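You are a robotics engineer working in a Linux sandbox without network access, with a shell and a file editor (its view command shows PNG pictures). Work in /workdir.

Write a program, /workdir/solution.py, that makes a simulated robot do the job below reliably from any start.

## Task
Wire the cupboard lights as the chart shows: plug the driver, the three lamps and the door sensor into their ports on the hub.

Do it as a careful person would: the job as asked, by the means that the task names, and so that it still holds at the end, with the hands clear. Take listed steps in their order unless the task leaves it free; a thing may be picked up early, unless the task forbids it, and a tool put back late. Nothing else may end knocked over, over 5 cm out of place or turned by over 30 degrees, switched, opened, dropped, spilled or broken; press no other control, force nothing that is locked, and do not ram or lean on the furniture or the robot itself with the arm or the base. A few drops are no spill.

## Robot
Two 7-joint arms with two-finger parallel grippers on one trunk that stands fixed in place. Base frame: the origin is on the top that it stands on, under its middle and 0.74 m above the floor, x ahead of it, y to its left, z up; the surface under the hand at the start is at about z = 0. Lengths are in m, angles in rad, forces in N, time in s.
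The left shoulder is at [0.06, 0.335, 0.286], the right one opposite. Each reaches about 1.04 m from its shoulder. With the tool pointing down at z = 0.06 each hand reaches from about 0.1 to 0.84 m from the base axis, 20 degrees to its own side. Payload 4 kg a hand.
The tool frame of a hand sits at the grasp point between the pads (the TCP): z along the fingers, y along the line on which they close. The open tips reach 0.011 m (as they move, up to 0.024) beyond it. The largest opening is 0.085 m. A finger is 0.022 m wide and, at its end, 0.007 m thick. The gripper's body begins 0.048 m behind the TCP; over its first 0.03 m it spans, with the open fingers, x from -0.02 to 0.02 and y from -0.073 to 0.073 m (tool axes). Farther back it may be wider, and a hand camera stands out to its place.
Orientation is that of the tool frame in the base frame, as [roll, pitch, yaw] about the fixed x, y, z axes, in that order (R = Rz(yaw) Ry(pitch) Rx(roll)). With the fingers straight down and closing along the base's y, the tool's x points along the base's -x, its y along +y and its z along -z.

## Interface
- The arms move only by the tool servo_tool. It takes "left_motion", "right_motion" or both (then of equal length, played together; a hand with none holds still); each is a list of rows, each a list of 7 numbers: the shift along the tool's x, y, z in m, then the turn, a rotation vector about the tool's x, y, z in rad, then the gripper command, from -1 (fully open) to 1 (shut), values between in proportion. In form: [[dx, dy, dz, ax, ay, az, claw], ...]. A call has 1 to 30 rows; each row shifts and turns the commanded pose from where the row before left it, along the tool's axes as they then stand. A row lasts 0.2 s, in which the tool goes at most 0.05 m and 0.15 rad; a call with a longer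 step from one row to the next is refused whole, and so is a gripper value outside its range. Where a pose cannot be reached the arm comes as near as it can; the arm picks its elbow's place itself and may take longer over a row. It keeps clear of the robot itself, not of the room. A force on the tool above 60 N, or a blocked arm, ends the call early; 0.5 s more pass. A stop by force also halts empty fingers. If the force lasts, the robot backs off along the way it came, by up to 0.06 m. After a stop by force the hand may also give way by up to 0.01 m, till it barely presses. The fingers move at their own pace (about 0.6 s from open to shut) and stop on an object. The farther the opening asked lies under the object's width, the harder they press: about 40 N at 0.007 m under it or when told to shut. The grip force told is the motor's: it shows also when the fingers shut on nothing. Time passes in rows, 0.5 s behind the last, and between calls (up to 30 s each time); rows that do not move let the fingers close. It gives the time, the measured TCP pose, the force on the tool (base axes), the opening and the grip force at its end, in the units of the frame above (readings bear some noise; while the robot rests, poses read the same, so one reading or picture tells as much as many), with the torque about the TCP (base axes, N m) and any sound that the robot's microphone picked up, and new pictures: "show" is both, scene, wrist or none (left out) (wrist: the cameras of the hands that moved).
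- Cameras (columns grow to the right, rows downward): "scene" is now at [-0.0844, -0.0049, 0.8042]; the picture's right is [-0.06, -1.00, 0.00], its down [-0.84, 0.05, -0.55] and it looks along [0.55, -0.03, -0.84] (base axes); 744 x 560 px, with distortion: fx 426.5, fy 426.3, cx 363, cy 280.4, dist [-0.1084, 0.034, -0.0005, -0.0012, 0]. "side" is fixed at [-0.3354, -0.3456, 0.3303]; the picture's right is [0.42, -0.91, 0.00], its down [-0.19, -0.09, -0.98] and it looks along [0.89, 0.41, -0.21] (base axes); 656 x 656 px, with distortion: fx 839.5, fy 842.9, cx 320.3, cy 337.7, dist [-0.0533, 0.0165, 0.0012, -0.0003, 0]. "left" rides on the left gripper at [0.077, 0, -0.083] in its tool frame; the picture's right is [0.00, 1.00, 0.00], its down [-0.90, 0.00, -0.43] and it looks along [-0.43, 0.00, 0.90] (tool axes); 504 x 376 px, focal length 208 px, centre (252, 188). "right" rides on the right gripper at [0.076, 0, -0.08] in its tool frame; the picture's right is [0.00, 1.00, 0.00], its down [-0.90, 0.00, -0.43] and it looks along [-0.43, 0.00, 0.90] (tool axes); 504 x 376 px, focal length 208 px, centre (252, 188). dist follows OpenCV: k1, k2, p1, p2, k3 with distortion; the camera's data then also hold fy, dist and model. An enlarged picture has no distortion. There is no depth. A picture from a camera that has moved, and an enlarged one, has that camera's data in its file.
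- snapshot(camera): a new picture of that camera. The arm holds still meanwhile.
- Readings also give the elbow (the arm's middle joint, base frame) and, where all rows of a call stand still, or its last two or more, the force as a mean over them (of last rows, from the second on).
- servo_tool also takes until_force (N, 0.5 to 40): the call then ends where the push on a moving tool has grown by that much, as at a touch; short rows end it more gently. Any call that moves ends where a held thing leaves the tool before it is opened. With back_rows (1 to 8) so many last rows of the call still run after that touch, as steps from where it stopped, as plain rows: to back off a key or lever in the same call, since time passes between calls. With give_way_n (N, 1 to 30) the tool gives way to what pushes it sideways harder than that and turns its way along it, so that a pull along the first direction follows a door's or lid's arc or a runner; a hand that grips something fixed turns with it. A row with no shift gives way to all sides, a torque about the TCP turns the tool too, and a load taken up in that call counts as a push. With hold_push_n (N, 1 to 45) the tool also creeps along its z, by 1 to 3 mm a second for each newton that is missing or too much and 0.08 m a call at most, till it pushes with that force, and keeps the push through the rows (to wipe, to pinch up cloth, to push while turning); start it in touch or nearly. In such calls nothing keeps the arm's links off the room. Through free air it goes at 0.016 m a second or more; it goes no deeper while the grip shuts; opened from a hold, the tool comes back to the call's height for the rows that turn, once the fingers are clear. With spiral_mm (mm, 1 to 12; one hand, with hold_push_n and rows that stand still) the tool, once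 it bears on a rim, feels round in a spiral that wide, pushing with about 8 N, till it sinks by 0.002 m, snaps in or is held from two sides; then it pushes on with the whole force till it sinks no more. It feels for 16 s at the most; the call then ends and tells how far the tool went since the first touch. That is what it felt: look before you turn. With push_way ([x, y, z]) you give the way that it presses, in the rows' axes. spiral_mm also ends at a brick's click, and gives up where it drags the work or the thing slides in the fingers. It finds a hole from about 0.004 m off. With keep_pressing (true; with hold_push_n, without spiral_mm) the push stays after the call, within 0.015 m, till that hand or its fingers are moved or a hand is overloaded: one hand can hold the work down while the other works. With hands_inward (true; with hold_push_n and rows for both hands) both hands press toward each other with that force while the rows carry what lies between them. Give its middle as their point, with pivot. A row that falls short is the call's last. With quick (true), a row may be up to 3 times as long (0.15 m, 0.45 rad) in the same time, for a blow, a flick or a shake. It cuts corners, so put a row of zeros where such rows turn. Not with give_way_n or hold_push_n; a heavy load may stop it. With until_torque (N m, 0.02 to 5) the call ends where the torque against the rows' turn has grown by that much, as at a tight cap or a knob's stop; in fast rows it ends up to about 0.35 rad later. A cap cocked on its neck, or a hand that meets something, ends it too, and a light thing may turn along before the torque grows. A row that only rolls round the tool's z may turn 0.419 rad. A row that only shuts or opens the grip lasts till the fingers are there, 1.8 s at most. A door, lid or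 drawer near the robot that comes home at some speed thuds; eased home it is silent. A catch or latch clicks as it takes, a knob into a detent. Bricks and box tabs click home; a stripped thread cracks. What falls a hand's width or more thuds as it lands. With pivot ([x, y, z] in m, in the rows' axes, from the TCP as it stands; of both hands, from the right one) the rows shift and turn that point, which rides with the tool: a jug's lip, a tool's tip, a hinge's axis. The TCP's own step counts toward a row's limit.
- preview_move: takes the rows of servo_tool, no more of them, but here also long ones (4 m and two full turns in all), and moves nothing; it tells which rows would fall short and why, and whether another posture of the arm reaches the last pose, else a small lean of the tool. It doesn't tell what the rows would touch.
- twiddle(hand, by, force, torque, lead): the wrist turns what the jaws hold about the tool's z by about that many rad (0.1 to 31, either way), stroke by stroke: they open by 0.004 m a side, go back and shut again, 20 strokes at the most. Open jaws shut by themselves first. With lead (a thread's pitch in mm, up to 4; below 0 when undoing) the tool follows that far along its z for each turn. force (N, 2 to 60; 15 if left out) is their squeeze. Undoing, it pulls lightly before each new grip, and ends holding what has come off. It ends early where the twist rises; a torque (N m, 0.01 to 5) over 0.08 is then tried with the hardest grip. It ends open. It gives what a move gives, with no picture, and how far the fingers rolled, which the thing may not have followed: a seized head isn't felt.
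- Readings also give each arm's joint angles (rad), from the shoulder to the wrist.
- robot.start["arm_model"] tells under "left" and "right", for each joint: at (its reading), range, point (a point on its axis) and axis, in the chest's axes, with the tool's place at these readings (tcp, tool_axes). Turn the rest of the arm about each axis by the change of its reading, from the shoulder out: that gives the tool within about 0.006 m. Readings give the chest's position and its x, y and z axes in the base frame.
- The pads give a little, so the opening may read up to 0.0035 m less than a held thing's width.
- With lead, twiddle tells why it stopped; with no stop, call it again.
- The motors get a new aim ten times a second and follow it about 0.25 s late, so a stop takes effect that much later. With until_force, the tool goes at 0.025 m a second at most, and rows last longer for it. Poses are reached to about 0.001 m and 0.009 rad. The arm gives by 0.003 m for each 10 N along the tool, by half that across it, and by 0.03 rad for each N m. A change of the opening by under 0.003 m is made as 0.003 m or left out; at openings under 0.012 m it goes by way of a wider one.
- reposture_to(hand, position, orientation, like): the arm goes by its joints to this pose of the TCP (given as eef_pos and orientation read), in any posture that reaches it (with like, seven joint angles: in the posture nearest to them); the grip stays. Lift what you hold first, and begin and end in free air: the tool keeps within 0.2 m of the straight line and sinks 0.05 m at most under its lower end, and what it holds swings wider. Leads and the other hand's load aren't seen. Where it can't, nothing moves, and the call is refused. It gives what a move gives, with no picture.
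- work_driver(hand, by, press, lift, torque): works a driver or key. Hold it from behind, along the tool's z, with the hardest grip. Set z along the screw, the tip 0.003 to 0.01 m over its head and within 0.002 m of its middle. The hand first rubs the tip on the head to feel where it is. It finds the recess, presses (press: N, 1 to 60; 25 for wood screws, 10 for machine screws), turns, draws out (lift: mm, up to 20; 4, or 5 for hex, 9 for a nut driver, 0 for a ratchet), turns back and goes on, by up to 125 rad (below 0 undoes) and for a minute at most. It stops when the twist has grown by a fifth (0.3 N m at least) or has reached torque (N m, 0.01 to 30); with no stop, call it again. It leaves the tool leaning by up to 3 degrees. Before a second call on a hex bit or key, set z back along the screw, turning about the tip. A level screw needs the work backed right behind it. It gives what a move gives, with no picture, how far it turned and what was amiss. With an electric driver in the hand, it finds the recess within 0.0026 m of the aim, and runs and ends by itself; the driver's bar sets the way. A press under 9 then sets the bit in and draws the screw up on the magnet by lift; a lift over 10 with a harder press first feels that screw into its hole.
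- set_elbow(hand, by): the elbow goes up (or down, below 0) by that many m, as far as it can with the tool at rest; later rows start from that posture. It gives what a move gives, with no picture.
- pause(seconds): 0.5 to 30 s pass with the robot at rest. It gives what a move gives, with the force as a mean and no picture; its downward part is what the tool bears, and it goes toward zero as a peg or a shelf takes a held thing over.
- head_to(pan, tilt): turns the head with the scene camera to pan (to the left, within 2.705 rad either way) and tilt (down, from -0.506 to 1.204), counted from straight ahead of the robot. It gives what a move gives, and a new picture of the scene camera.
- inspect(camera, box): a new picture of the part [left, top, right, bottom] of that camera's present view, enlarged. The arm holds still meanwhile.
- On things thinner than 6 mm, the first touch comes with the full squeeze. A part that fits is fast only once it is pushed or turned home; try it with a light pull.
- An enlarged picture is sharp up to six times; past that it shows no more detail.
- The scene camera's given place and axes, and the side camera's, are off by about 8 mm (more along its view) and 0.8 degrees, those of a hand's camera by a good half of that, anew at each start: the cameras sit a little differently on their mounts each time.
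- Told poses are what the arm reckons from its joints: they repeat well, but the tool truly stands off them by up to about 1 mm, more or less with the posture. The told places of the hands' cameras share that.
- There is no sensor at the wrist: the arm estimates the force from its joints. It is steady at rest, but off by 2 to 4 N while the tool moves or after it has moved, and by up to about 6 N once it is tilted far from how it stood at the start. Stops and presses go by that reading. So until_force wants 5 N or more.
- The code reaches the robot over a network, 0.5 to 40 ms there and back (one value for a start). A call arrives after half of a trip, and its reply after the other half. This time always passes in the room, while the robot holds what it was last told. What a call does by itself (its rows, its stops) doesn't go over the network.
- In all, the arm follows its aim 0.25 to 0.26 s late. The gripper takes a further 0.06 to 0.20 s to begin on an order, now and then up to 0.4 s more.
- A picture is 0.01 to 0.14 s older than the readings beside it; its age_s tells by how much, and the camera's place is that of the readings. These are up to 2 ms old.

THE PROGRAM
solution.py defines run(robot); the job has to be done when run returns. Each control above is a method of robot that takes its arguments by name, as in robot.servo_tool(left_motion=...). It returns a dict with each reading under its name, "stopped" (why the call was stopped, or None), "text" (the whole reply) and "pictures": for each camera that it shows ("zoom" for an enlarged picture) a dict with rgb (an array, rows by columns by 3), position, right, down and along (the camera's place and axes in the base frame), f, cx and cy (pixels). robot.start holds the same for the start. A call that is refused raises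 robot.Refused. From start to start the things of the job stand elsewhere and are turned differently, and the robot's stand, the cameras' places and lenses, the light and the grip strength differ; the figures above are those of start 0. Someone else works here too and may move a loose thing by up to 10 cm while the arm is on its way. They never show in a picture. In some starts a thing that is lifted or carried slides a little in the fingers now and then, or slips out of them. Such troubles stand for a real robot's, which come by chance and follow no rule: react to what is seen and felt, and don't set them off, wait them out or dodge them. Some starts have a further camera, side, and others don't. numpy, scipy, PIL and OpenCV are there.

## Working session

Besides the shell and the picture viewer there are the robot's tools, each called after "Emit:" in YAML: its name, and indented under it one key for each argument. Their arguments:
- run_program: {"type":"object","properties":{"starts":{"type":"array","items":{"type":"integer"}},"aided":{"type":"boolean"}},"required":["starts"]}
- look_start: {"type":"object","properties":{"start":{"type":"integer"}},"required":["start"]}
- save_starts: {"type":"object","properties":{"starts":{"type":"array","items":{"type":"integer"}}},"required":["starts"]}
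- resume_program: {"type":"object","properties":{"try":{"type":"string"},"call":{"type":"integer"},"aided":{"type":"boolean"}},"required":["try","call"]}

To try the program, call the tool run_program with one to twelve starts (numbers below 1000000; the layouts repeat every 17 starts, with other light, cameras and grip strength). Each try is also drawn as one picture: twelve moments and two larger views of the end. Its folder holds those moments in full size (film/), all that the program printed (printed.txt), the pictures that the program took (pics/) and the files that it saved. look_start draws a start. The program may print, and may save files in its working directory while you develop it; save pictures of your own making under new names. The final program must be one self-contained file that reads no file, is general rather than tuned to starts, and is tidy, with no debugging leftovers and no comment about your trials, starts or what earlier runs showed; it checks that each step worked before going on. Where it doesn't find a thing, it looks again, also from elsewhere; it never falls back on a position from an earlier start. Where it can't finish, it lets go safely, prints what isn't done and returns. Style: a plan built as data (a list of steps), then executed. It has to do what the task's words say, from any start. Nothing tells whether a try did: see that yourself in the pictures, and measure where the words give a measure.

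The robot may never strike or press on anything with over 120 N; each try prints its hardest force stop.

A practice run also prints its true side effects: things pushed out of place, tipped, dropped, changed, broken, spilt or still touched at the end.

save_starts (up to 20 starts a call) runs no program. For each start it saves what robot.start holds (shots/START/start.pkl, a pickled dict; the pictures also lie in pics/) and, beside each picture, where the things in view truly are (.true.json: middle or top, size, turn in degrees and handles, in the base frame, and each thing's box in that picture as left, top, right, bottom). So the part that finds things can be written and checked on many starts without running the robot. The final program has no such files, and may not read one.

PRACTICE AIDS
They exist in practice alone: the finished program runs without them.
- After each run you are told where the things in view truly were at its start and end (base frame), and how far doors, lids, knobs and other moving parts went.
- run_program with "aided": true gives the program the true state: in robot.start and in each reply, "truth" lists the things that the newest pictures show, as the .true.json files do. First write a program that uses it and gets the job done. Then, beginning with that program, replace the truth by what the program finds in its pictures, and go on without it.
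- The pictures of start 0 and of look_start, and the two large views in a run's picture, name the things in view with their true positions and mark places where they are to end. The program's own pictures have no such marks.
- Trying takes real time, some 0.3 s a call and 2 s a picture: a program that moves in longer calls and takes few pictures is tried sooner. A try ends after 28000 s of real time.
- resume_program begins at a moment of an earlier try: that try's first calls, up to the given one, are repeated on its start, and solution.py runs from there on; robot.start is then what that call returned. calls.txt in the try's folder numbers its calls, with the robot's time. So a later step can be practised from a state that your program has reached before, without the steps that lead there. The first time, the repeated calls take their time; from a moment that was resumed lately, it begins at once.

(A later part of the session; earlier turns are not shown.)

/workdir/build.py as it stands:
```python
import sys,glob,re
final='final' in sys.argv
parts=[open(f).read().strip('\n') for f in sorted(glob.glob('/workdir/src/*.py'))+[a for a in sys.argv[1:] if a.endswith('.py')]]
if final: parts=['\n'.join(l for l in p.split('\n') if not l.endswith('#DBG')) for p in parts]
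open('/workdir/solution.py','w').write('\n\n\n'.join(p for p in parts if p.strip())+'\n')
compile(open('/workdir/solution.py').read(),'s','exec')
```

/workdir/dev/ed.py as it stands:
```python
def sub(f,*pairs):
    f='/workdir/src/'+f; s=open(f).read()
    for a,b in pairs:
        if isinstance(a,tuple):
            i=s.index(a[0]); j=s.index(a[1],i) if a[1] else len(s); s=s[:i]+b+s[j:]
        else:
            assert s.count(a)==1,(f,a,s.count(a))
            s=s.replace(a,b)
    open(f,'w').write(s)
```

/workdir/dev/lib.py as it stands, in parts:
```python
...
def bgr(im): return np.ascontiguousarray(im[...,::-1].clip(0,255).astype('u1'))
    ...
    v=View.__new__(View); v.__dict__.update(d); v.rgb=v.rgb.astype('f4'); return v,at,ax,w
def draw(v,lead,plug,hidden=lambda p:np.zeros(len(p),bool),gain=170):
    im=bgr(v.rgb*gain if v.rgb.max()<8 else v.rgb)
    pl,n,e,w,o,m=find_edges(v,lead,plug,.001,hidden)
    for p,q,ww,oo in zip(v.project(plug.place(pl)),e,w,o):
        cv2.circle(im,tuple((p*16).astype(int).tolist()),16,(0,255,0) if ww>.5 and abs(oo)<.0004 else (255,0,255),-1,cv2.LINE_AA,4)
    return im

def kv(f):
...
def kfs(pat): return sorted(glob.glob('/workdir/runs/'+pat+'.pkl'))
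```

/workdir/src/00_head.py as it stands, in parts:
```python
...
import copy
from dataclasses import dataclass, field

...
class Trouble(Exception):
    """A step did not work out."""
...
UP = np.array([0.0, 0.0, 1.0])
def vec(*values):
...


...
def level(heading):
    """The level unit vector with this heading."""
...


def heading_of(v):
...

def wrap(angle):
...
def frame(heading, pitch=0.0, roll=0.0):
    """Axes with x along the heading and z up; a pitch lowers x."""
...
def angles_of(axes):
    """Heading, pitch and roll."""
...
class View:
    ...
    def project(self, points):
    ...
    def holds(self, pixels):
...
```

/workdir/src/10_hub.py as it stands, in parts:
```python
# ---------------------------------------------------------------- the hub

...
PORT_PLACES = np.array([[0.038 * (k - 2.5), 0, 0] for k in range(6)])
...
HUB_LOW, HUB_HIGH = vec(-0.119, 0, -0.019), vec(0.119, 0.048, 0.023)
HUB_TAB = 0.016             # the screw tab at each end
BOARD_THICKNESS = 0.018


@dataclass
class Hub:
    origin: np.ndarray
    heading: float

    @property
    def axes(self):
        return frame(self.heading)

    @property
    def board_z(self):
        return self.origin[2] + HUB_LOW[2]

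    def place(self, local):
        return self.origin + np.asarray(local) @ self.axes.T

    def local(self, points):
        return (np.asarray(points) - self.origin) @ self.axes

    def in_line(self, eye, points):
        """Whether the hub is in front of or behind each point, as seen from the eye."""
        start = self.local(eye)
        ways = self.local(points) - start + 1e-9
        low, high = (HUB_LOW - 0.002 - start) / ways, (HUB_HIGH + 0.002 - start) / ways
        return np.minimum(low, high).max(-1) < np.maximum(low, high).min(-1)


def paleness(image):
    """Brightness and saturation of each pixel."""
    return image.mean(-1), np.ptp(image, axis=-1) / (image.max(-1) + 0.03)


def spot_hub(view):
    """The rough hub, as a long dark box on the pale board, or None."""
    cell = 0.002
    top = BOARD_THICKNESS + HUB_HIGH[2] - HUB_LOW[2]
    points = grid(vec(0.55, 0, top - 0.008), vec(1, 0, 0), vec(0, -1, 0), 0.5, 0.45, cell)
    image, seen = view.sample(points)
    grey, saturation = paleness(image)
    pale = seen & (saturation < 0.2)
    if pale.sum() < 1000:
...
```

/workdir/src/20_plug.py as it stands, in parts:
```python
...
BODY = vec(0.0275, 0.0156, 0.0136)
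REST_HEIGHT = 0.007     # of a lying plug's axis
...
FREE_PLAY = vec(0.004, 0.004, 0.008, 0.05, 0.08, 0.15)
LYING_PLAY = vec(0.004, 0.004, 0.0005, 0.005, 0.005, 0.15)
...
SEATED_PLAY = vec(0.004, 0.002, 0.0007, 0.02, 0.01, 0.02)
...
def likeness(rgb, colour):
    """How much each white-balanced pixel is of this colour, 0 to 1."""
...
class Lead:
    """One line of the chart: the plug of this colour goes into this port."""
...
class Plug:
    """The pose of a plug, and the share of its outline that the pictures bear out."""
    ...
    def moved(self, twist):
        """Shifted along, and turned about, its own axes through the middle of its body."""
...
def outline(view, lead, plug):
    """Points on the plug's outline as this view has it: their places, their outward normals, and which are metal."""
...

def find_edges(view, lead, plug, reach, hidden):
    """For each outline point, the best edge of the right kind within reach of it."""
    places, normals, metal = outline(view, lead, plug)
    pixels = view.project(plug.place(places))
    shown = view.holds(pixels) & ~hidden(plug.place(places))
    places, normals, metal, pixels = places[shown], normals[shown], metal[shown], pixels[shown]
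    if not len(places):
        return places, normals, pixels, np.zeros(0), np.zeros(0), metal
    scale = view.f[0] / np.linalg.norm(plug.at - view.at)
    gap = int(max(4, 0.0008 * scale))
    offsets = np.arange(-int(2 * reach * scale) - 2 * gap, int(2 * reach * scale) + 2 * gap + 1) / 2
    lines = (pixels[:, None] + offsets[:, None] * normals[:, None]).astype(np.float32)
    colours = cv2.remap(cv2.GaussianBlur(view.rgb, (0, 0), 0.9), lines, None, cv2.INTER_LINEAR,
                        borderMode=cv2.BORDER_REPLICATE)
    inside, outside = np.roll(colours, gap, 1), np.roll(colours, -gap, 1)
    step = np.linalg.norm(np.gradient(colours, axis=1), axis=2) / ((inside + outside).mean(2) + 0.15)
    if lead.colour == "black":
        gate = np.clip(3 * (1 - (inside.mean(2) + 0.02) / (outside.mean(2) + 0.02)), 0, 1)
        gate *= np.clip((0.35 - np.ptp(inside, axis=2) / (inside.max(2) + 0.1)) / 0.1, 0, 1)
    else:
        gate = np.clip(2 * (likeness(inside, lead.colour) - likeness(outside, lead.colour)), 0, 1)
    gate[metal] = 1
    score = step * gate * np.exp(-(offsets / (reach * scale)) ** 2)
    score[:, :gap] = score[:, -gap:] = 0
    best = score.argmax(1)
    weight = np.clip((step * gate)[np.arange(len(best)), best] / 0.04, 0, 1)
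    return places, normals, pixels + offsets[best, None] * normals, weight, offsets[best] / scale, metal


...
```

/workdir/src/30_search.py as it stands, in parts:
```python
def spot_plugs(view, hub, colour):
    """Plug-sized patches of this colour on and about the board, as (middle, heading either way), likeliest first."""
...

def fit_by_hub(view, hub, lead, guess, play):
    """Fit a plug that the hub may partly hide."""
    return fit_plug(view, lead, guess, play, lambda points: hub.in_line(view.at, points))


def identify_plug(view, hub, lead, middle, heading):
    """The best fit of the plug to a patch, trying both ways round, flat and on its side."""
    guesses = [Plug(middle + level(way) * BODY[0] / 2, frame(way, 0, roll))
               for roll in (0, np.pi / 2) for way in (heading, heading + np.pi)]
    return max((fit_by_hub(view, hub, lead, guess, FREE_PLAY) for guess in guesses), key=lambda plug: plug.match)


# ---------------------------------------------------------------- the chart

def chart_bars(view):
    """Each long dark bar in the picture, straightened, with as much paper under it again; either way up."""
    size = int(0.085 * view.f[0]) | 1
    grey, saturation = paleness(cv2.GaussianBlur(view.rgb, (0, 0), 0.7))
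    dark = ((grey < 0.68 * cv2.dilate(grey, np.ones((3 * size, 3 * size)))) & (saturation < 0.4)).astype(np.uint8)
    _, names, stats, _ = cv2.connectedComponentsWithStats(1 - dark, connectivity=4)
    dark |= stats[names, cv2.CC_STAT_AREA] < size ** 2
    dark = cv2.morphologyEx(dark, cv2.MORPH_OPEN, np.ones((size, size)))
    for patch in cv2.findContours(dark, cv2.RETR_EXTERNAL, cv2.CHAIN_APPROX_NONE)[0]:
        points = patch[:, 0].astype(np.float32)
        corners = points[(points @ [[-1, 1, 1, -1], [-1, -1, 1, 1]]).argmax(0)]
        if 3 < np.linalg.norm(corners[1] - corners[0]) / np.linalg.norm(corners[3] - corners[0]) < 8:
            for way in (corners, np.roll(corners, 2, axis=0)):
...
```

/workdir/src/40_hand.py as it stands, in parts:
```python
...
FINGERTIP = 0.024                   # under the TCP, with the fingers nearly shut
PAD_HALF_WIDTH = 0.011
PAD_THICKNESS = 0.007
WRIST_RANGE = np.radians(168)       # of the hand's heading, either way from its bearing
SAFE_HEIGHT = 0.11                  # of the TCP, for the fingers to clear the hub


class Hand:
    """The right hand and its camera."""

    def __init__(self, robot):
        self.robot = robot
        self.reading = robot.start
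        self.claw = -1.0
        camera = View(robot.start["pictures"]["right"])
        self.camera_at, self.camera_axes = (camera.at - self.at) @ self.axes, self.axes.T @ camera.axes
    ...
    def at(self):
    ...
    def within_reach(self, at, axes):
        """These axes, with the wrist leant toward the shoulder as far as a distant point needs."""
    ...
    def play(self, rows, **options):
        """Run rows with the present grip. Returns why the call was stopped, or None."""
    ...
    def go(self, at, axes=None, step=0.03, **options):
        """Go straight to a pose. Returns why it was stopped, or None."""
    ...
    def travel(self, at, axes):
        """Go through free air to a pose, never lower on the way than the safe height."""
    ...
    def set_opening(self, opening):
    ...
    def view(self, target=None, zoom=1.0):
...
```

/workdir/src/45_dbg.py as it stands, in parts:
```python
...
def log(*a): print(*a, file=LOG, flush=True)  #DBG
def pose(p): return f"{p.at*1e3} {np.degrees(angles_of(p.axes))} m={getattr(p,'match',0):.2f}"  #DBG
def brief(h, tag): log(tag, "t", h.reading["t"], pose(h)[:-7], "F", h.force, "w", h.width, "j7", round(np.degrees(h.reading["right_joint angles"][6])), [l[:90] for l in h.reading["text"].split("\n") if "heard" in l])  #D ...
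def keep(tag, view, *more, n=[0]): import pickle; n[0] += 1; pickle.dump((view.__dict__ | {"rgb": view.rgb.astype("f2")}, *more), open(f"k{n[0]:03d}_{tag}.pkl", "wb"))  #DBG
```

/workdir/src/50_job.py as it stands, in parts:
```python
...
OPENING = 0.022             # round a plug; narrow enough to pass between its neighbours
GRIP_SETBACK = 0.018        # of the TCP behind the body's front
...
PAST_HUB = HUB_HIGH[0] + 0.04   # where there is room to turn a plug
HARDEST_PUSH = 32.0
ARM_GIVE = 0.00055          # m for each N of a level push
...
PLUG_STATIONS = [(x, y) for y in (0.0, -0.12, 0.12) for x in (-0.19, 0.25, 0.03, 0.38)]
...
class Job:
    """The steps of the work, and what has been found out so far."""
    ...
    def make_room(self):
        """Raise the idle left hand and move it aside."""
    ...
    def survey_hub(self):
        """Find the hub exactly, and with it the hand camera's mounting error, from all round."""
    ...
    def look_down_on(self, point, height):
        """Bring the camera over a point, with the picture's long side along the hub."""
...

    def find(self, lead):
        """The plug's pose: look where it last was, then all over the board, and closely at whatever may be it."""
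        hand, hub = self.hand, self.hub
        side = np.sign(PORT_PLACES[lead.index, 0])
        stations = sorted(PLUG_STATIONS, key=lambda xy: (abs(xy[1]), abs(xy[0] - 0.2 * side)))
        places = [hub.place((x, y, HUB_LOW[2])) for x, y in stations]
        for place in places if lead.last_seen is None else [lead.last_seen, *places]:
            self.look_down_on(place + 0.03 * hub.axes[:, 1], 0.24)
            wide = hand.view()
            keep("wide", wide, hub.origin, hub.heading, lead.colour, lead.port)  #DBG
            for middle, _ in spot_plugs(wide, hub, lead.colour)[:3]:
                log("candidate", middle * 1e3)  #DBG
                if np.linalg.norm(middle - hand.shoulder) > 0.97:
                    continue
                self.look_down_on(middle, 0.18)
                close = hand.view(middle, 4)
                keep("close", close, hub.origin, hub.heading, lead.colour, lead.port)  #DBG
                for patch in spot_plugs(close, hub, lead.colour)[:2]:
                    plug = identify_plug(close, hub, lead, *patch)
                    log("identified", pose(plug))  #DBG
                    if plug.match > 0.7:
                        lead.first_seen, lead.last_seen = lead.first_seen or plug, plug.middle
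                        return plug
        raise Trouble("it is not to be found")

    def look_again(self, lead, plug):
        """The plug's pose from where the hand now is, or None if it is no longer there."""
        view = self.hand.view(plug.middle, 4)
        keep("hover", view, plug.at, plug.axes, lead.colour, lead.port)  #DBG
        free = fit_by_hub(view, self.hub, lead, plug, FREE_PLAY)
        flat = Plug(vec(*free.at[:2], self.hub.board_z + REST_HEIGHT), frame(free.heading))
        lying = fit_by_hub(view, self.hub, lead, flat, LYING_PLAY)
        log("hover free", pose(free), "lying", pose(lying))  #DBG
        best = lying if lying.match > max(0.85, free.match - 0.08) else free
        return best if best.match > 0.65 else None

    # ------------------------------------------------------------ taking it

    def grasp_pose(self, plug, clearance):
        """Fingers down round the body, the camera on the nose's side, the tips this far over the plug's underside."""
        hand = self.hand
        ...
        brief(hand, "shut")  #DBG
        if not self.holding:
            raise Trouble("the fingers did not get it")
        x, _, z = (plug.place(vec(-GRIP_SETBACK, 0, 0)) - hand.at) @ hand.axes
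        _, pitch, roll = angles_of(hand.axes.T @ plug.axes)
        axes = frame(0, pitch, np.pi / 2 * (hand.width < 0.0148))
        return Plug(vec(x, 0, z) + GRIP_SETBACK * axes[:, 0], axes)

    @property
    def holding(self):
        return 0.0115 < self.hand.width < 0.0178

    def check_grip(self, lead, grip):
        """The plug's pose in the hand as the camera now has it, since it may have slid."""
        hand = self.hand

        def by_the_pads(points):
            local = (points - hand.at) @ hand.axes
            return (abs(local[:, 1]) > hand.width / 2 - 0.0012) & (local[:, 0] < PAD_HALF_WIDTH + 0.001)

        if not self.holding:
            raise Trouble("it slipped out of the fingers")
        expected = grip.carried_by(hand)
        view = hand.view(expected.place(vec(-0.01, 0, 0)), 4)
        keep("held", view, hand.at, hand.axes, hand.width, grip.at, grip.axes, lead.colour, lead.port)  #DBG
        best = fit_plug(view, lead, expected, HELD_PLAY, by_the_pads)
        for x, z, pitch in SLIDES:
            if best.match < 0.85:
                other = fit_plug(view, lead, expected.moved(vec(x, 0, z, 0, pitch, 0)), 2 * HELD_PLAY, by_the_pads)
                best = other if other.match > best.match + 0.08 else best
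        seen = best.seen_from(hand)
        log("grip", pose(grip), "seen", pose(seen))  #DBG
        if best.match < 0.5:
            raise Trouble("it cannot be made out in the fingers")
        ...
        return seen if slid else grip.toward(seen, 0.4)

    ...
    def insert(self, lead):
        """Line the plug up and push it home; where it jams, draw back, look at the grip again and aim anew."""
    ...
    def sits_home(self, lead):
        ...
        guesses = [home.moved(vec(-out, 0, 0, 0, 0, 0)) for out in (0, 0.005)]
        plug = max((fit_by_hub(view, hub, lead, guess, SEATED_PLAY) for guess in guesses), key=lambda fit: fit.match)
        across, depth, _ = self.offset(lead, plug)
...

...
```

```bash
cd /workdir && cp -r src src_v1 && python - <<'E'
import sys; sys.path.insert(0,'dev')
from ed import sub
sub('00_head.py',("from dataclasses import dataclass, field","from dataclasses import dataclass"))
sub('10_hub.py',("HUB_TAB = 0.016             # the screw tab at each end\nBOARD_THICKNESS = 0.018","BOARD_THICKNESS = 0.018\nBOARD_FRONT = -0.055        # its edge, in the hub's frame"))
sub('20_plug.py',
(("def find_edges(", None), '''@dataclass
class Edges:
    """Points of a plug's outline in one view, and the edges found for them."""
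    view: View
    places: np.ndarray
    normals: np.ndarray
    metal: np.ndarray
    pixels: np.ndarray
    weight: np.ndarray

    def misses(self, plug):
        """How far outside its edge each point lies with the plug at this pose."""
        scale = self.view.f[0] / np.linalg.norm(plug.at - self.view.at)
        return ((self.view.project(plug.place(self.places)) - self.pixels) * self.normals).sum(1) / scale

    def match(self, plug):
        met = ((self.weight > 0.5) & (abs(self.misses(plug)) < 0.0004))[~self.metal]
        return met.mean() if len(met) > 20 else 0.0


def find_edges(view, lead, plug, reach, hidden):
    """For each outline point that shows, the best edge of the right kind within reach of it."""
    places, normals, metal = outline(view, lead, plug)
    pixels = view.project(plug.place(places))
    shown = view.holds(pixels) & ~hidden(view.at, plug.place(places))
    places, normals, metal, pixels = places[shown], normals[shown], metal[shown], pixels[shown]
    if not len(places):
        return Edges(view, places, normals, metal, pixels, np.zeros(0))
    scale = view.f[0] / np.linalg.norm(plug.at - view.at)
    gap = int(max(4, 0.0008 * scale))
    offsets = np.arange(-int(2 * reach * scale) - 2 * gap, int(2 * reach * scale) + 2 * gap + 1) / 2
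    lines = (pixels[:, None] + offsets[:, None] * normals[:, None]).astype(np.float32)
    colours = cv2.remap(cv2.GaussianBlur(view.rgb, (0, 0), 0.9), lines, None, cv2.INTER_LINEAR,
                        borderMode=cv2.BORDER_REPLICATE)
    inside, outside = np.roll(colours, gap, 1), np.roll(colours, -gap, 1)
    step = np.linalg.norm(np.gradient(colours, axis=1), axis=2) / ((inside + outside).mean(2) + 0.15)
    if lead.colour == "black":
        gate = np.clip(3 * (1 - (inside.mean(2) + 0.02) / (outside.mean(2) + 0.02)), 0, 1)
        gate *= np.clip((0.35 - np.ptp(inside, axis=2) / (inside.max(2) + 0.1)) / 0.1, 0, 1)
    else:
        gate = np.clip(2 * (likeness(inside, lead.colour) - likeness(outside, lead.colour)), 0, 1)
    gate[metal] = 1
    score = step * gate * np.exp(-(offsets / (reach * scale)) ** 2)
    score[:, :gap] = score[:, -gap:] = 0
    best = score.argmax(1)
    weight = np.clip((step * gate)[np.arange(len(best)), best] / 0.04, 0, 1)
    return Edges(view, places, normals, metal, pixels + offsets[best, None] * normals, weight)


def fit_plug(views, lead, guess, play, hidden):
    """Lay the plug's outline onto the pictures; hidden(eye, points) tells which points cannot be trusted to show."""
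    shares = np.zeros(6)
    for reach in (0.005, 0.003, 0.0015, 0.001, 0.0007):
        found = [find_edges(view, lead, guess.moved(shares * play), reach, hidden) for view in views]

        def errors(x):
            plug = guess.moved(x * play)
            return np.concatenate([x] + [e.weight * (1 - 0.5 * e.metal) * e.misses(plug) / (0.25 * reach) for e in found])

        shares = least_squares(errors, shares, loss="cauchy", diff_step=1e-4, max_nfev=12).x
    plug = guess.moved(shares * play)
    plug.match = min(find_edges(view, lead, plug, 0.001, hidden).match(plug) for view in views)
    return plug


def best_fit(views, lead, guesses, play, hidden):
    return max((fit_plug(views, lead, guess, play, hidden) for guess in guesses), key=lambda plug: plug.match)
'''))
sub('30_search.py',
(("def fit_by_hub(", "# ------"), '''def identify_plug(view, hub, lead, middle, heading):
    """The best fit of the plug to a patch, trying both ways round, flat and on its side."""
    guesses = [Plug(middle + level(way) * BODY[0] / 2, frame(way, 0, roll))
               for roll in (0, np.pi / 2) for way in (heading, heading + np.pi)]
    return best_fit([view], lead, guesses, FREE_PLAY, hub.in_line)


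def locate_plug(above, slant, hub, lead, rough):
    """The exact pose of a plug known from above: flat on the board, or else wherever the two views agree."""
    def guesses(heights, rolls):
        return [Plug(vec(*rough.at[:2], hub.board_z + REST_HEIGHT + height), frame(rough.heading, 0, roll))
                for height in heights for roll in rolls]

    flat = best_fit([slant], lead, guesses([0], [0]), LYING_PLAY, hub.in_line)
    if flat.match > 0.92 and np.linalg.norm((flat.middle - rough.middle)[:2]) < 0.002:
        return flat
    tilted = guesses(np.linspace(-BOARD_THICKNESS, BOARD_THICKNESS, 5), (0, -0.7, 0.7, np.pi / 2))
    return best_fit([above, slant], lead, tilted, FREE_PLAY, hub.in_line)


'''))
E
cat > dev/t5.py <<'E'
from lib import *
import time,re
np.set_printoptions(precision=1)
for run in sys.argv[1:]:
  fs=kfs(run+'/k*')
  for a,b in zip(fs,fs[1:]):
    if a.endswith('close.pkl') and b.endswith('hover.pkl'):
        va,(o,hd,c,p)=kv(a); vb,(at,ax,*_)=kv(b); hub=Hub(o,hd); lead=Lead(c,p); t=time.time()
        r=Plug(at,ax); q=locate_plug(va,vb,hub,lead,r); t=time.time()-t
        print(b[14:-10],c,'rough',pose(r)[:-7],'->',(q.place(vec(-.009,0,0))*1e3),np.degrees(angles_of(q.axes)),'%.2f'%q.match,'%.1fs'%t)
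E
python dev/t5.py '010_start*' 2>&1 | cut -c1-170
```

```text
010_start1/k004 black rough [ 216.9 -100.3   25.2] [ 4.1 -1.2 -0.3] -> [ 208.  -100.8   24.6] [ 4.2 -0.5  0. ] 1.00 0.1s
010_start1/k008 black rough [285.5 -95.9  24.9] [56.  -0.7 -0.3] -> [ 280.7 -103.6   24.5] [56.  -0.1 -0. ] 1.00 0.1s
010_start1/k013 red rough [250.3 -82.   24.7] [-92.7   0.1   0.1] -> [251.2 -73.2  24.8] [-92.7   0.1  -0.1] 1.00 0.1s
010_start1/k017 red rough [ 338.2 -112.5   63.6] [ 42.9 -18.6  94.1] -> [ 331.  -119.    43.4] [ 43.1 -13.4   3.6] 0.91 2.2s
010_start1/k021 red rough [ 338.7 -116.3   41. ] [37.4 -8.6  5. ] -> [ 331.5 -121.8   41.2] [ 37.6 -11.6   4.2] 0.87 2.2s
010_start1/k026 yellow rough [620.3 -84.2  25.1] [-93.4   0.4  -0.7] -> [621.1 -75.8  25.3] [-93.7  -0.   -0. ] 1.00 0.1s
010_start1/k030 yellow rough [471.4 -93.6  25.9] [96.7 10.5 -0.5] -> [ 472.5 -102.3   26.4] [96.7 11.1 -0.6] 0.89 2.3s
010_start1/k035 blue rough [657.4 -65.9  25.5] [-90.6  -1.3  -0.2] -> [657.9 -56.8  25. ] [-90.7   0.1  -0. ] 1.00 0.0s
010_start1/k039 blue rough [ 671.2 -101.1   24.9] [-37.   -0.   -0.2] -> [664.6 -95.8  25.1] [-37.    0.1  -0. ] 1.00 0.0s
010_start1/k044 green rough [771.1 -83.5  24.5] [175.9   0.3  -0.6] -> [780.2 -83.9  24.7] [176.   -0.   -0.2] 0.99 0.0s
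010_start1/k048 green rough [ 523.5 -105.4   25. ] [121.8   0.2  -1.6] -> [ 528.2 -112.7   24.9] [121.8   0.1  -0.1] 1.00 0.1s
010_start2/k004 black rough [175.5 -59.3  25.7] [ 7.6 -1.6 -0.3] -> [166.5 -60.4  25.2] [ 7.5 -0.5  0.1] 1.00 0.1s
010_start2/k008 black rough [295.4 -86.5  24.9] [68.5 -1.  -0.7] -> [292.3 -95.3  24.7] [68.6 -0.   0.1] 1.00 0.1s
010_start2/k013 red rough [259.7 -72.6  25.1] [-80.7   0.3   1.2] -> [258.8 -63.   25.4] [-80.7   0.1  -0. ] 1.00 0.1s
010_start2/k017 red rough [ 358.4 -107.6   31.6] [ 52.   -3.2 100.2] -> [ 352.7 -114.7   28.5] [ 52.   -0.3 -77. ] 0.74 2.4s
010_start2/k021 red rough [ 359.5 -106.2   25.3] [51.9  2.5 -0.2] -> [ 352.8 -112.8   25.2] [51.9  0.9  0.1] 0.98 0.1s
010_start2/k025 red rough [ 350.3 -105.    23.4] [52.4 12.9 -0. ] -> [ 345. -112.   26.] [52.4 11.4 -1. ] 0.92 2.3s
010_start2/k029 red rough [ 348.2 -106.7   25.1] [50.7  5.9 -0.5] -> [ 342.5 -113.5   26.2] [50.7  4.  -0.1] 0.91 2.1s
010_start2/k033 red rough [ 347.8 -106.8   26. ] [50.8  4.  -0.1] -> [ 343.2 -113.3   26.7] [50.8  2.3  0.1] 0.92 0.1s
010_start2/k037 red rough [ 348.1 -106.7   25.3] [50.7  6.1 -0.5] -> [ 342.5 -113.6   25.5] [50.8  5.3 -1.1] 0.92 2.0s
010_start2/k040 yellow rough [621.8 -70.   26.2] [-85.1  -0.    1.6] -> [621.3 -60.6  26.6] [-85.4   0.    0.1] 1.00 0.1s
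010_start2/k044 yellow rough [633.4 -95.6  26.4] [-62.6  -0.9   0.4] -> [629.1 -87.5  25.6] [-62.7   0.    0.2] 0.99 0.1s
010_start2/k049 blue rough [690.4 -70.9  25.4] [-95.1  -0.1   1.2] -> [691.4 -62.8  25. ] [-95.3   0.    0. ] 1.00 0.0s
010_start2/k053 blue rough [ 721.4 -103.6   25.2] [5.  0.7 0.4] -> [ 712.7 -103.8   25. ] [4.9 0.  0.1] 1.00 0.0s
010_start2/k058 green rough [ 724.7 -153.8    8.2] [-175.7   -0.8    2.8] -> [ 733.5 -152.5    9.6] [-176.8   -3.4   11.9] 0.38 2.2s
010_start2/k062 green rough [ 725.  -152.7    9.6] [-175.8   -1.5    1.9] -> [ 734.  -152.2   10.5] [-175.5   -2.     1.9] 0.84 2.2s
010_start2/k066 green rough [ 725.  -152.4   11. ] [-175.8   -1.     1.7] -> [ 734.  -151.6    8.6] [-175.8   -1.7    0.2] 0.83 2.3s
010_start2/k070 green rough [ 724.9 -153.3    8.9] [-175.8    0.5    2.5] -> [ 733.9 -151.8   10.2] [-175.7    0.4   -6. ] 0.45 2.7s
010_start2/k074 green rough [ 725.1 -152.3   10.7] [-175.8   -0.5    2.4] -> [ 733.8 -151.8   13.6] [-175.2   -6.    82.8] 0.54 2.6s
010_start2/k078 green rough [ 724.6 -152.6    8.7] [-175.9    0.1    1.9] -> [ 733.5 -152.     7.6] [-175.8   -0.9    2. ] 0.84 2.2s
010_start2/k082 green rough [ 725.  -152.2   10.6] [-175.8    0.4    1.4] -> [ 733.8 -151.6   10.5] [-175.8   -2.     0.9] 0.86 2.3s
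010_start2/k086 black rough [332.7 -86.   23.8] [70.9  0.7 -0.6] -> [329.6 -94.8  24.2] [71.   0.1 -0.1] 0.94 0.0s
010_start2/k090 black rough [333.3 -85.7  24.6] [70.2 -0.  -0.7] -> [330.2 -94.2  25.1] [70.1  0.7 -0.5] 0.62 1.9s
010_start2/k094 black rough [332.9 -86.   24.3] [70.2  0.6 -0.9] -> [329.  -94.9  24.3] [70.3  0.1  0.1] 0.98 0.0s
010_start2/k098 red rough [ 347.8 -106.6   25.9] [50.   2.8 -1. ] -> [ 342.  -113.5   25.8] [50.   3.8 -2.1] 0.89 2.3s
010_start2/k102 red rough [ 347.7 -106.6   26.7] [49.8  1.8 -0.1] -> [ 341.9 -113.6   25.7] [49.9  4.1 -2.4] 0.91 2.2s
010_start2/k106 red rough [ 347.2 -106.1   25.4] [50.   6.9 -0.2] -> [ 341.4 -112.7   26.1] [50.4  3.6  7.8] 0.54 2.2s
010_start2/k112 green rough [ 725.6 -152.7   10.9] [-175.7   -0.8    2.5] -> [ 734.5 -152.2    8.9] [-175.6   -1.7    5.1] 0.80 2.2s
010_start2/k116 green rough [ 725.6 -153.     9.9] [-176.     3.     1.9] -> [ 734.5 -152.5    6.6] [-175.6    1.1    6.3] 0.78 2.3s
010_start2/k120 green rough [ 724.4 -153.6    9.9] [-175.7   -2.4    1.6] -> [ 733.5 -152.9    7.7] [-175.7    0.2  -76. ] 0.37 2.4s
010_start3/k004 black rough [197.6 -70.   24.2] [ 6.9 -1.7 -0.1] -> [188.1 -71.   23.5] [ 6.9 -0.9 -0.1] 1.00 0.1s
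010_start3/k008 black rough [195.7 -77.   17.6] [ 7.2 22.8  0.2] -> [187.6 -78.   23.6] [ 7.6 -0.9 -0.2] 0.99 0.1s
010_start3/k013 red rough [239.6 -60.6  23.4] [-93.3   1.1   0.6] -> [240.3 -51.7  23.7] [-93.4   0.   -0.1] 1.00 0.0s
010_start3/k017 red rough [355.2 -96.8  25.5] [74.5  0.1 97.1] -> [ 352.7 -105.3   28. ] [72.9 -3.8 95.7] 0.75 2.2s
010_start3/k021 red rough [353.  -99.8  23.6] [64.5  1.1 -1.2] -> [ 349.  -107.8   23.8] [64.5 -0.3 -0.2] 0.93 0.1s
010_start3/k025 red rough [352.8 -99.8  24.1] [64.4  0.5 -0.5] -> [ 348.6 -108.    23.7] [64.4 -0.1 -0.1] 0.98 0.0s
010_start3/k029 red rough [ 352.9 -100.    23.9] [64.4  0.4 -0.7] -> [ 348.9 -108.    23.7] [64.4 -0.1 -0.1] 0.93 0.0s
010_start3/k033 red rough [352.4 -99.7  23. ] [64.4  1.8  1.1] -> [ 348.6 -107.8   24.3] [64.5  0.2  0.4] 0.89 2.1s
010_start3/k037 red rough [ 352.7 -100.    22.8] [64.4  2.1  1.4] -> [ 349.1 -107.8   23.7] [64.5 -0.2 -0.2] 0.94 0.0s
010_start3/k040 yellow rough [617.6 -92.   24.4] [-81.6  -0.2   0.6] -> [616.6 -83.2  23.8] [-81.5   0.   -0.1] 1.00 0.0s
010_start3/k044 yellow rough [ 543.8 -113.1   24.5] [17.   1.   1.6] -> [ 535.1 -115.8   23.7] [17.4  0.1  2.2] 1.00 0.1s
010_start3/k049 blue rough [667.1 -76.4  23.8] [-98.7   0.    0.4] -> [668.  -67.6  23.4] [-98.7   0.1  -0.2] 1.00 0.0s
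010_start3/k053 blue rough [ 685.1 -154.2    7.8] [-11.1   3.7  99.4] -> [ 675.9 -152.2    8.3] [-11.3  17.    1.1] 0.78 1.9s
010_start3/k057 blue rough [ 684.6 -154.     8.4] [-11.2   6.1  99.6] -> [ 675.7 -152.1    8.4] [-11.1  15.1   1.2] 0.84 2.0s
010_start3/k061 blue rough [ 686.2 -153.8   17. ] [-11.2   2.5  96. ] -> [ 676.7 -152.    18.2] [-10.9  -7.1  95.8] 0.77 2.0s
010_start3/k065 blue rough [ 684.7 -154.     5.6] [-11.4  10.9 100.9] -> [ 675.9 -152.2    8.7] [-11.2  15.8   1.3] 0.83 2.1s
010_start3/k069 blue rough [ 684.8 -153.8    8.1] [-11.2   5.8  99.5] -> [ 675.9 -151.9    8.7] [-11.   14.8   1.9] 0.82 2.1s
010_start3/k073 blue rough [ 684.9 -153.8    6.8] [-11.3   6.4 100.2] -> [ 675.8 -152.1    8.5] [-11.4  16.5   1.3] 0.78 2.0s
010_start3/k076 green rough [ 735.3 -114.6   25.7] [167.8  -1.9   1. ] -> [ 744.1 -116.8   23.8] [167.5  -0.    0.7] 1.00 0.1s
010_start3/k080 green rough [560.6 -97.5  23.5] [123.6   0.8  -1.2] -> [ 565.3 -105.3   23.4] [124.    0.   -0.1] 1.00 0.1s
010_start3/k086 black rough [337.1 -85.1  22.4] [71.5  0.2 -0.6] -> [334.  -93.9  23. ] [71.7 -0.  -0.1] 0.98 0.0s
010_start3/k090 black rough [337.5 -85.1  22.4] [71.   0.4 -1.8] -> [334.1 -93.6  23.1] [71.4 -0.  -0. ] 1.00 0.0s
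010_start3/k094 black rough [337.3 -85.2  23. ] [70.9 -0.1 -1.2] -> [334.3 -93.9  23.3] [71.1 -0.  -0. ] 1.00 0.0s
010_start3/k098 red rough [ 354.2 -102.3   24.5] [62.6  0.9 10. ] -> [ 350.1 -110.3   25.2] [62.6  0.2  9.5] 0.86 2.3s
010_start3/k102 red rough [ 354.2 -102.3   24.2] [62.6  1.4  9.8] -> [ 350.5 -110.5   24.4] [61.5  0.7  1.9] 0.77 2.3s
010_start3/k106 red rough [ 354.2 -102.4   24.4] [62.6  1.6  9.7] -> [ 350.6 -110.5   26.3] [61.6 -2.4 99.4] 0.74 2.3s
010_start3/k111 blue rough [ 684.2 -152.1    6. ] [-11.1  21.3  -0.9] -> [ 676.3 -150.9    7.7] [-11.3  14.2  -5.4] 0.86 2.1s
010_start3/k115 blue rough [ 684.1 -152.     5.9] [-11.1  20.9  -0.7] -> [ 676.3 -150.6    7.8] [-10.9  12.4  -1.2] 0.89 2.0s
010_start3/k119 blue rough [ 684.2 -152.2    5.6] [-11.   21.8  -1. ] -> [ 676.4 -150.7    7.7] [-10.9  14.3  -1.3] 0.87 2.0s
```

```bash
cd /workdir && python - <<'E'
s=open('dev/lib.py').read()
a=s.index("def draw("); b=s.index("def kv(")
s=s[:a]+'''def draw(v,lead,plug,hidden=lambda e,p:np.zeros(len(p),bool),gain=170):
    im=bgr(v.rgb*gain if v.rgb.max()<8 else v.rgb)
    e=find_edges(v,lead,plug,.001,hidden)
    for p,ww,oo in zip(v.project(plug.place(e.places)),e.weight,e.misses(plug)):
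        cv2.circle(im,tuple((p*16).astype(int).tolist()),16,(0,255,0) if ww>.5 and abs(oo)<.0004 else (255,0,255),-1,cv2.LINE_AA,4)
    return im

'''+s[b:]
open('dev/lib.py','w').write(s)
E
cat dev/mont.py; cat > dev/t6.py <<'E'
from lib import *
ims=[]
for n in sys.argv[1:]:
    run,k=n.split('/'); k=int(k)
    va,(o,hd,c,p)=kv(f'/workdir/runs/{run}/k{k-1:03d}_close.pkl'); vb,(at,ax,*_)=kv(f'/workdir/runs/{run}/k{k:03d}_hover.pkl'); hub=Hub(o,hd); lead=Lead(c,p)
    q=locate_plug(va,vb,hub,lead,Plug(at,ax)); print(n,pose(q))
    for v in (va,vb):
        im=draw(v,lead,q,hub.in_line); u,w=v.project(q.middle).astype(int); im=cv2.copyMakeBorder(im,200,200,200,200,0)[w+200-150:w+200+150,u+200-170:u+200+170]; ims.append(im)
while len(ims)%4: ims.append(ims[0]*0)
cv2.imwrite('/workdir/v/a.png',np.vstack([np.hstack(ims[i:i+4]) for i in range(0,len(ims),4)]))
E
python dev/t6.py 010_start2/58 010_start2/17 010_start2/90 010_start2/106 010_start3/17 010_start3/61
```

```text
import sys,cv2,numpy as np
def mont(ims,out,cols=3,labels=None,scale=1):
    h=max(i.shape[0] for i in ims); w=max(i.shape[1] for i in ims)
    o=[]
    for k,i in enumerate(ims):
        c=np.zeros((h,w,3),np.uint8); c[:i.shape[0],:i.shape[1]]=i
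        if scale!=1: c=cv2.resize(c,None,fx=scale,fy=scale,interpolation=cv2.INTER_CUBIC if scale>1 else cv2.INTER_AREA)
        if labels: cv2.putText(c,str(labels[k]),(4,14),0,0.45,(0,255,0),1)
        o.append(c)
    while len(o)%cols: o.append(o[0]*0)
    cv2.imwrite(out,np.vstack([np.hstack(o[i:i+cols]) for i in range(0,len(o),cols)]))
if __name__=='__main__':
    cols=int(sys.argv[1]); sc=float(sys.argv[2]); fs=sys.argv[3:]
    mont([cv2.imread(f) for f in fs],'/workdir/v/m.png',cols,[f.split('/')[-1] for f in fs],sc)
010_start2/58 [ 724.54 -152.99   10.16] [-176.79   -3.44   11.87] m=0.38
010_start2/17 [ 358.25 -107.64   28.55] [ 51.99  -0.33 -77.04] m=0.74
010_start2/90 [333.28 -85.74  24.95] [70.07  0.72 -0.45] m=0.62
010_start2/106 [ 347.12 -105.77   25.53] [50.43  3.65  7.76] m=0.54
010_start3/17 [355.35 -96.71  28.6 ] [72.87 -3.76 95.65] m=0.75
010_start3/61 [ 685.43 -153.64   19.32] [-10.91  -7.11  95.75] m=0.77
```

View /workdir/v/a.png

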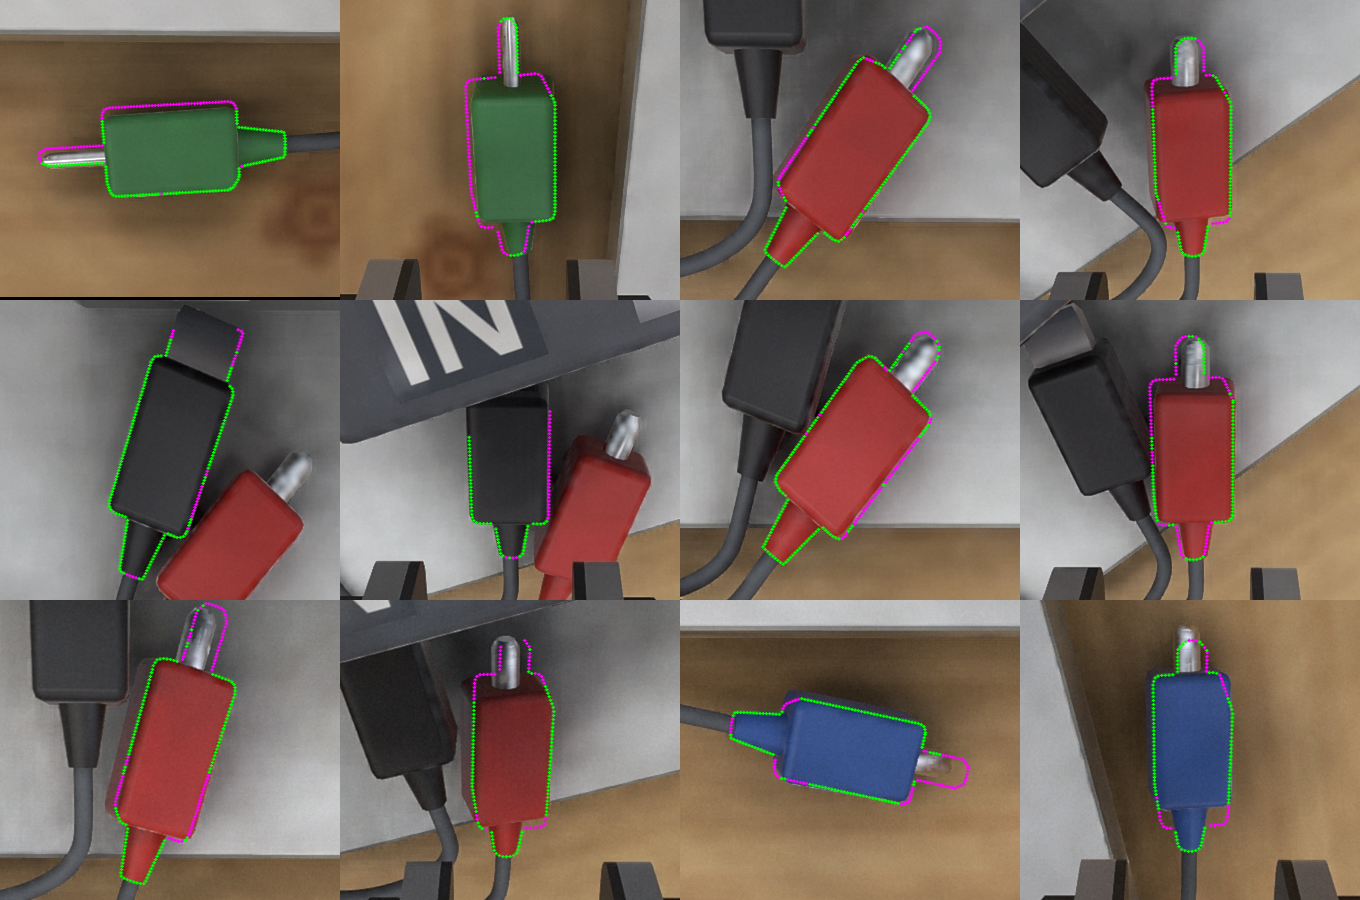

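```bash
cd /workdir && python - <<'E'
import sys; sys.path.insert(0,'dev')
from ed import sub
sub('30_search.py',
("    return best_fit([above, slant], lead, tilted, FREE_PLAY, hub.in_line)\n",
 "    agreed = best_fit([above, slant], lead, tilted, FREE_PLAY, hub.in_line)\n    return fit_plug([slant], lead, agreed, LYING_PLAY, hub.in_line)\n"))
sub('40_hand.py',
("PAD_THICKNESS = 0.007\n","PAD_THICKNESS = 0.007\n# A finger's underside, from the pad's face outward and from the tip upward.\nFINGER_PROFILE = [(0, 0), (0.0035, 0), (0.007, 0), (0.011, 0.007), (0.0145, 0.007)]\n"),
("class Hand:", '''def finger_points(at, axes, opening):
    """Points all over the fingers' undersides, with the hand at this pose."""
    return at + np.array([(x, side * (opening / 2 + out), up - FINGERTIP) for side in (-1, 1) for out, up in FINGER_PROFILE
                          for x in np.linspace(-PAD_HALF_WIDTH, PAD_HALF_WIDTH, 5)]) @ axes.T


class Hand:'''))
sub('50_job.py',
(("    def find(self, lead):","    @property\n    def holding"), '''    def find(self, lead):
        """The plug's pose and its picture from above: look where it last was, then all over the board."""
        hand, hub = self.hand, self.hub
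        side = np.sign(PORT_PLACES[lead.index, 0])
        stations = sorted(PLUG_STATIONS, key=lambda xy: (abs(xy[1]), abs(xy[0] - 0.2 * side)))
        places = [hub.place((x, y, HUB_LOW[2])) for x, y in stations]
        for place in places if lead.last_seen is None else [lead.last_seen, *places]:
            self.look_down_on(place + 0.03 * hub.axes[:, 1], 0.24)
            wide = hand.view()
            keep("wide", wide, hub.origin, hub.heading, lead.colour, lead.port)  #DBG
            for middle, _ in spot_plugs(wide, hub, lead.colour)[:3]:
                log("candidate", middle * 1e3)  #DBG
                if np.linalg.norm(middle - hand.shoulder) > 0.97:
                    continue
                self.look_down_on(middle, 0.18)
                close = hand.view(middle, 4)
                keep("close", close, hub.origin, hub.heading, lead.colour, lead.port)  #DBG
                for patch in spot_plugs(close, hub, lead.colour)[:2]:
                    plug = identify_plug(close, hub, lead, *patch)
                    log("identified", pose(plug))  #DBG
                    if plug.match > 0.7:
                        lead.first_seen, lead.last_seen = lead.first_seen or plug, plug.middle
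                        return plug, close
        raise Trouble("it is not to be found")

    def hover_over(self, lead):
        """Bring the fingers over the plug. Returns its pose as seen from there, or None if it is there no longer."""
        hand = self.hand
        rough, above = self.find(lead)
        rough.at[2] = self.hub.board_z + REST_HEIGHT
        at, axes = self.grasp_pose(rough, 0.003)
        hand.travel(vec(*at[:2], SAFE_HEIGHT), axes)
        hand.go(at + 0.05 * UP, axes, step=0.01)
        slant = hand.view(rough.middle, 4)
        keep("hover", slant, rough.at, rough.axes, lead.colour, lead.port)  #DBG
        plug = locate_plug(above, slant, self.hub, lead, rough)
        log("hover", pose(plug))  #DBG
        return plug if plug.match > 0.6 else None

    # ------------------------------------------------------------ taking it

    def grasp_pose(self, plug, clearance):
        """Fingers down round the body, the camera on the nose's side, the tips this far over the plug's underside."""
        hand = self.hand
        point = plug.place(vec(-GRIP_SETBACK, 0, 0))
        bearing = hand.bearing(point)
        heading = bearing + np.clip(wrap(plug.heading - bearing), -WRIST_RANGE, WRIST_RANGE)
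        axes = hand.within_reach(point + 0.075 * UP, frame(heading))
        corner = abs(axes[2, :2]) @ (0.7 * PAD_HALF_WIDTH, OPENING / 2 + PAD_THICKNESS)
        tips = clearance + max(0, corner - 0.0015) - REST_HEIGHT
        return point + axes[:, 2] * (FINGERTIP + tips / axes[2, 2]), axes

    def obstacles_met(self, at, axes, opening):
        """The boxes round the board, the hub and its plugs that the fingers would come down on at this pose."""
        boxes = [(vec(-1, BOARD_FRONT - 0.002), vec(1, 0.2, HUB_LOW[2] - 0.003)), (HUB_LOW[:2] - 0.001, HUB_HIGH + 0.001)]
        boxes += [(PORT_PLACES[lead.index, :2] - (0.009, 0.05), PORT_PLACES[lead.index] + (0.009, 0, 0.007))
                  for lead in self.leads.values() if lead.is_in]
        points = self.hub.local(finger_points(at, axes, opening))
        return [(low, high[:2]) for low, high in boxes if ((points[:, :2] > low).all(1) & (points < high).all(1)).any()]

    def way_out(self, plug, box):
        """The heading that leads the plug away from the box's long side."""
        low, high = box
        k = np.argmin(high - low)
        return heading_of(self.hub.axes[:, k] * (self.hub.local(plug.middle)[k] - (low[k] + high[k]) / 2))

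    def drag(self, plug, heading):
        """Draw a lying plug this way with the shut fingertips, which press lightly on its trailing edge."""
        hand, way = self.hand, level(heading)
        facing = np.sign(way @ level(hand.bearing(plug.middle))) or 1
        axes = frame(heading_of(facing * way), -facing * DRAG_TILT)
        to_edge = 1 / np.max(abs(way @ plug.axes[:, :2]) / (BODY[:2] / 2))
        top = plug.middle + BODY[2] / 2 * UP + FINGERTIP * axes[:, 2]
        spots = [top + way * (ahead - to_edge) for ahead in (0.008, 0.011, 0.014)]
        at = min(spots, key=lambda spot: len(self.obstacles_met(spot, axes, 0)))
        log("DRAG", round(np.degrees(heading)), [len(self.obstacles_met(spot, axes, 0)) for spot in spots])  #DBG
        hand.travel(vec(*at[:2], SAFE_HEIGHT), axes)
        hand.set_opening(0)
        hand.go(at + 0.015 * UP, step=0.01, until_force=5)
        hand.go(at - 0.006 * UP, step=0.003, until_force=5)
        brief(hand, "touch"); log("  wanted", at * 1e3)  #DBG
        if hand.at[2] < at[2] + 0.005:
            hand.play([np.zeros(6)] * 4, hold_push_n=6)
            hand.go(hand.at + way * DRAG_LENGTH, step=0.003, hold_push_n=6)
            brief(hand, "dragged")  #DBG
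        hand.go(vec(*hand.at[:2], SAFE_HEIGHT), step=0.01)
        hand.set_opening(OPENING)

    def approach(self, lead, clearance):
        """Hover over the plug, having drawn it clear of whatever leaves the fingers no room.

        Returns its pose, and the hand's pose and opening for the grasp."""
        for _ in range(5):
            plug = self.hover_over(lead)
            if plug:
                at, axes = self.grasp_pose(plug, clearance)
                needed = np.ptp(plug.place(lead.parts[0]) @ axes[:, 1]) + OPENING - BODY[1]
                opening = needed if needed > OPENING + 0.002 else OPENING
                boxes = self.obstacles_met(at, axes, opening)
                if not boxes:
                    return plug, at, axes, opening
                self.drag(plug, self.way_out(plug, boxes[0]))
        raise Trouble("the fingers cannot get at it")

    def take(self, lead, clearance):
        """Grip the plug. Returns its pose in the hand."""
        hand = self.hand
        plug, at, axes, opening = self.approach(lead, clearance)
        if opening > OPENING:
            hand.set_opening(opening)
        hand.go(at + 0.035 * UP, axes, step=0.01)
        hand.go(at, axes, step=0.005, until_force=7)
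        brief(hand, "down"); log("  wanted", at * 1e3)  #DBG
        if hand.at[2] > at[2] + 0.004:
            raise Trouble("something is in the way of the fingers")
        hand.set_opening(0)
        brief(hand, "shut")  #DBG
        if not self.holding:
            raise Trouble("the fingers did not get it")
        x, _, z = (plug.place(vec(-GRIP_SETBACK, 0, 0)) - hand.at) @ hand.axes
        _, pitch, roll = angles_of(hand.axes.T @ plug.axes)
        axes = frame(0, pitch, np.pi / 2 * (hand.width < 0.0148))
        return Plug(vec(x, 0, z) + GRIP_SETBACK * axes[:, 0], axes)

'''),
("def by_the_pads(points):","def by_the_pads(_, points):"),
("best = fit_plug(view, lead, expected,","best = fit_plug([view], lead, expected,"),
("other = fit_plug(view, lead,","other = fit_plug([view], lead,"),
("plug = max((fit_by_hub(view, hub, lead, guess, SEATED_PLAY) for guess in guesses), key=lambda fit: fit.match)","plug = best_fit([view], lead, guesses, SEATED_PLAY, hub.in_line)"),
("HARDEST_PUSH = 32.0","DRAG_LENGTH = 0.016\nDRAG_TILT = 0.2\nHARDEST_PUSH = 32.0"),
)
E
cat > dev/x_drag.py <<'E'
def run(robot):
    job = Job(robot); job.make_room(); job.survey_hub(); h = job.hand; hub = job.hub
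    job.leads = {p: Lead(c, p) for c, p in zip(["black", "red", "yellow", "blue", "green"], ["IN", "1", "3", "4", "S"])}
    def drag(lead, *headings):
        plug = job.hover_over(lead)
        for heading in headings:
            job.drag(plug, np.radians(heading))
            after = job.hover_over(lead)
            log("RESULT", lead.colour, heading, (after.middle - plug.middle) * 1e3, np.degrees(wrap(after.heading - plug.heading)))
            plug = after
    drag(job.leads["IN"], 90, -90, 180)
    drag(job.leads["1"], -90, 0, 180, 45)
    drag(job.leads["3"], 0, 180, 90)
    drag(job.leads["S"], 90, -90, -90, -90, -90)
E
python build.py dev/x_drag.py; python dev/t5.py '010_start*' 2>&1 | grep -v ' 0\.[01]s' | cut -c1-170 | awk '{print $1,$(NF-1)}' | tr '\n' ' '
```

```text
010_start1/k017 0.93 010_start1/k021 0.83 010_start1/k030 0.88 010_start2/k017 0.85 010_start2/k025 0.92 010_start2/k029 0.91 010_start2/k037 0.91 010_start2/k058 0.83 010_start2/k062 0.83 010_start2/k066 0.82 010_start2/k070 0.84 010_start2/k074 0.75 010_start2/k078 0.84 010_start2/k082 0.86 010_start2/k090 0.93 010_start2/k098 0.89 010_start2/k102 0.91 010_start2/k106 0.81 010_start2/k112 0.83 010_start2/k116 0.81 010_start2/k120 0.72 010_start3/k017 0.74 010_start3/k033 0.92 010_start3/k053 0.93 010_start3/k057 0.88 010_start3/k061 0.77 010_start3/k065 0.94 010_start3/k069 0.92 010_start3/k073 0.81 010_start3/k098 0.86 010_start3/k102 0.80 010_start3/k106 0.80 010_start3/k111 0.95 010_start3/k115 0.89 010_start3/k119 0.89 
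```

Emit:
run_program:
  starts: [0]
  aided: true

```text
start 0: the program ran to its end; ended at 447 s after 290 calls; force stops 0; side effects: none; picture: runs/014_start0/film.png
truly, at the start (base frame, m): driver lead middle [0.139, -0.021, 0.02]; driver plug middle [0.187, -0.087, 0.025], turned -91.0 degrees; left lamp lead middle [0.362, 0.03, 0.02]; left lamp plug middle [0.266, -0.051, 0.025], turned 178.0 degrees; middle lamp lead middle [0.635, 0.041, 0.02]; middle lamp plug middle [0.589, -0.093, 0.025], turned -179.0 degrees; right lamp lead middle [0.799, -0.021, 0.02]; right lamp plug middle [0.704, -0.075, 0.025], turned 173.0 degrees; sensor lead middle [0.927, -0.041, 0.02]; sensor plug middle [0.786, -0.1, 0.025], turned 80.0 degrees; wiring chart middle [0.556, 0.244, 0.133], turned 3.0 degrees
truly, at the end (base frame, m): driver lead middle [0.136, -0.024, 0.02]; driver plug middle [0.179, -0.097, 0.025], turned -95.0 degrees; left lamp lead middle [0.361, 0.028, 0.02]; left lamp plug middle [0.266, -0.057, 0.025], turned 178.0 degrees; middle lamp lead middle [0.636, 0.048, 0.02]; middle lamp plug middle [0.591, -0.078, 0.025], turned -177.0 degrees; right lamp lead middle [0.799, -0.021, 0.02]; right lamp plug middle [0.704, -0.075, 0.025], turned 173.0 degrees; sensor lead middle [0.93, -0.049, 0.018]; sensor plug middle [0.795, -0.162, 0.007], turned 99.0 degrees; wiring chart middle [0.556, 0.244, 0.133], turned 3.0 degrees
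```

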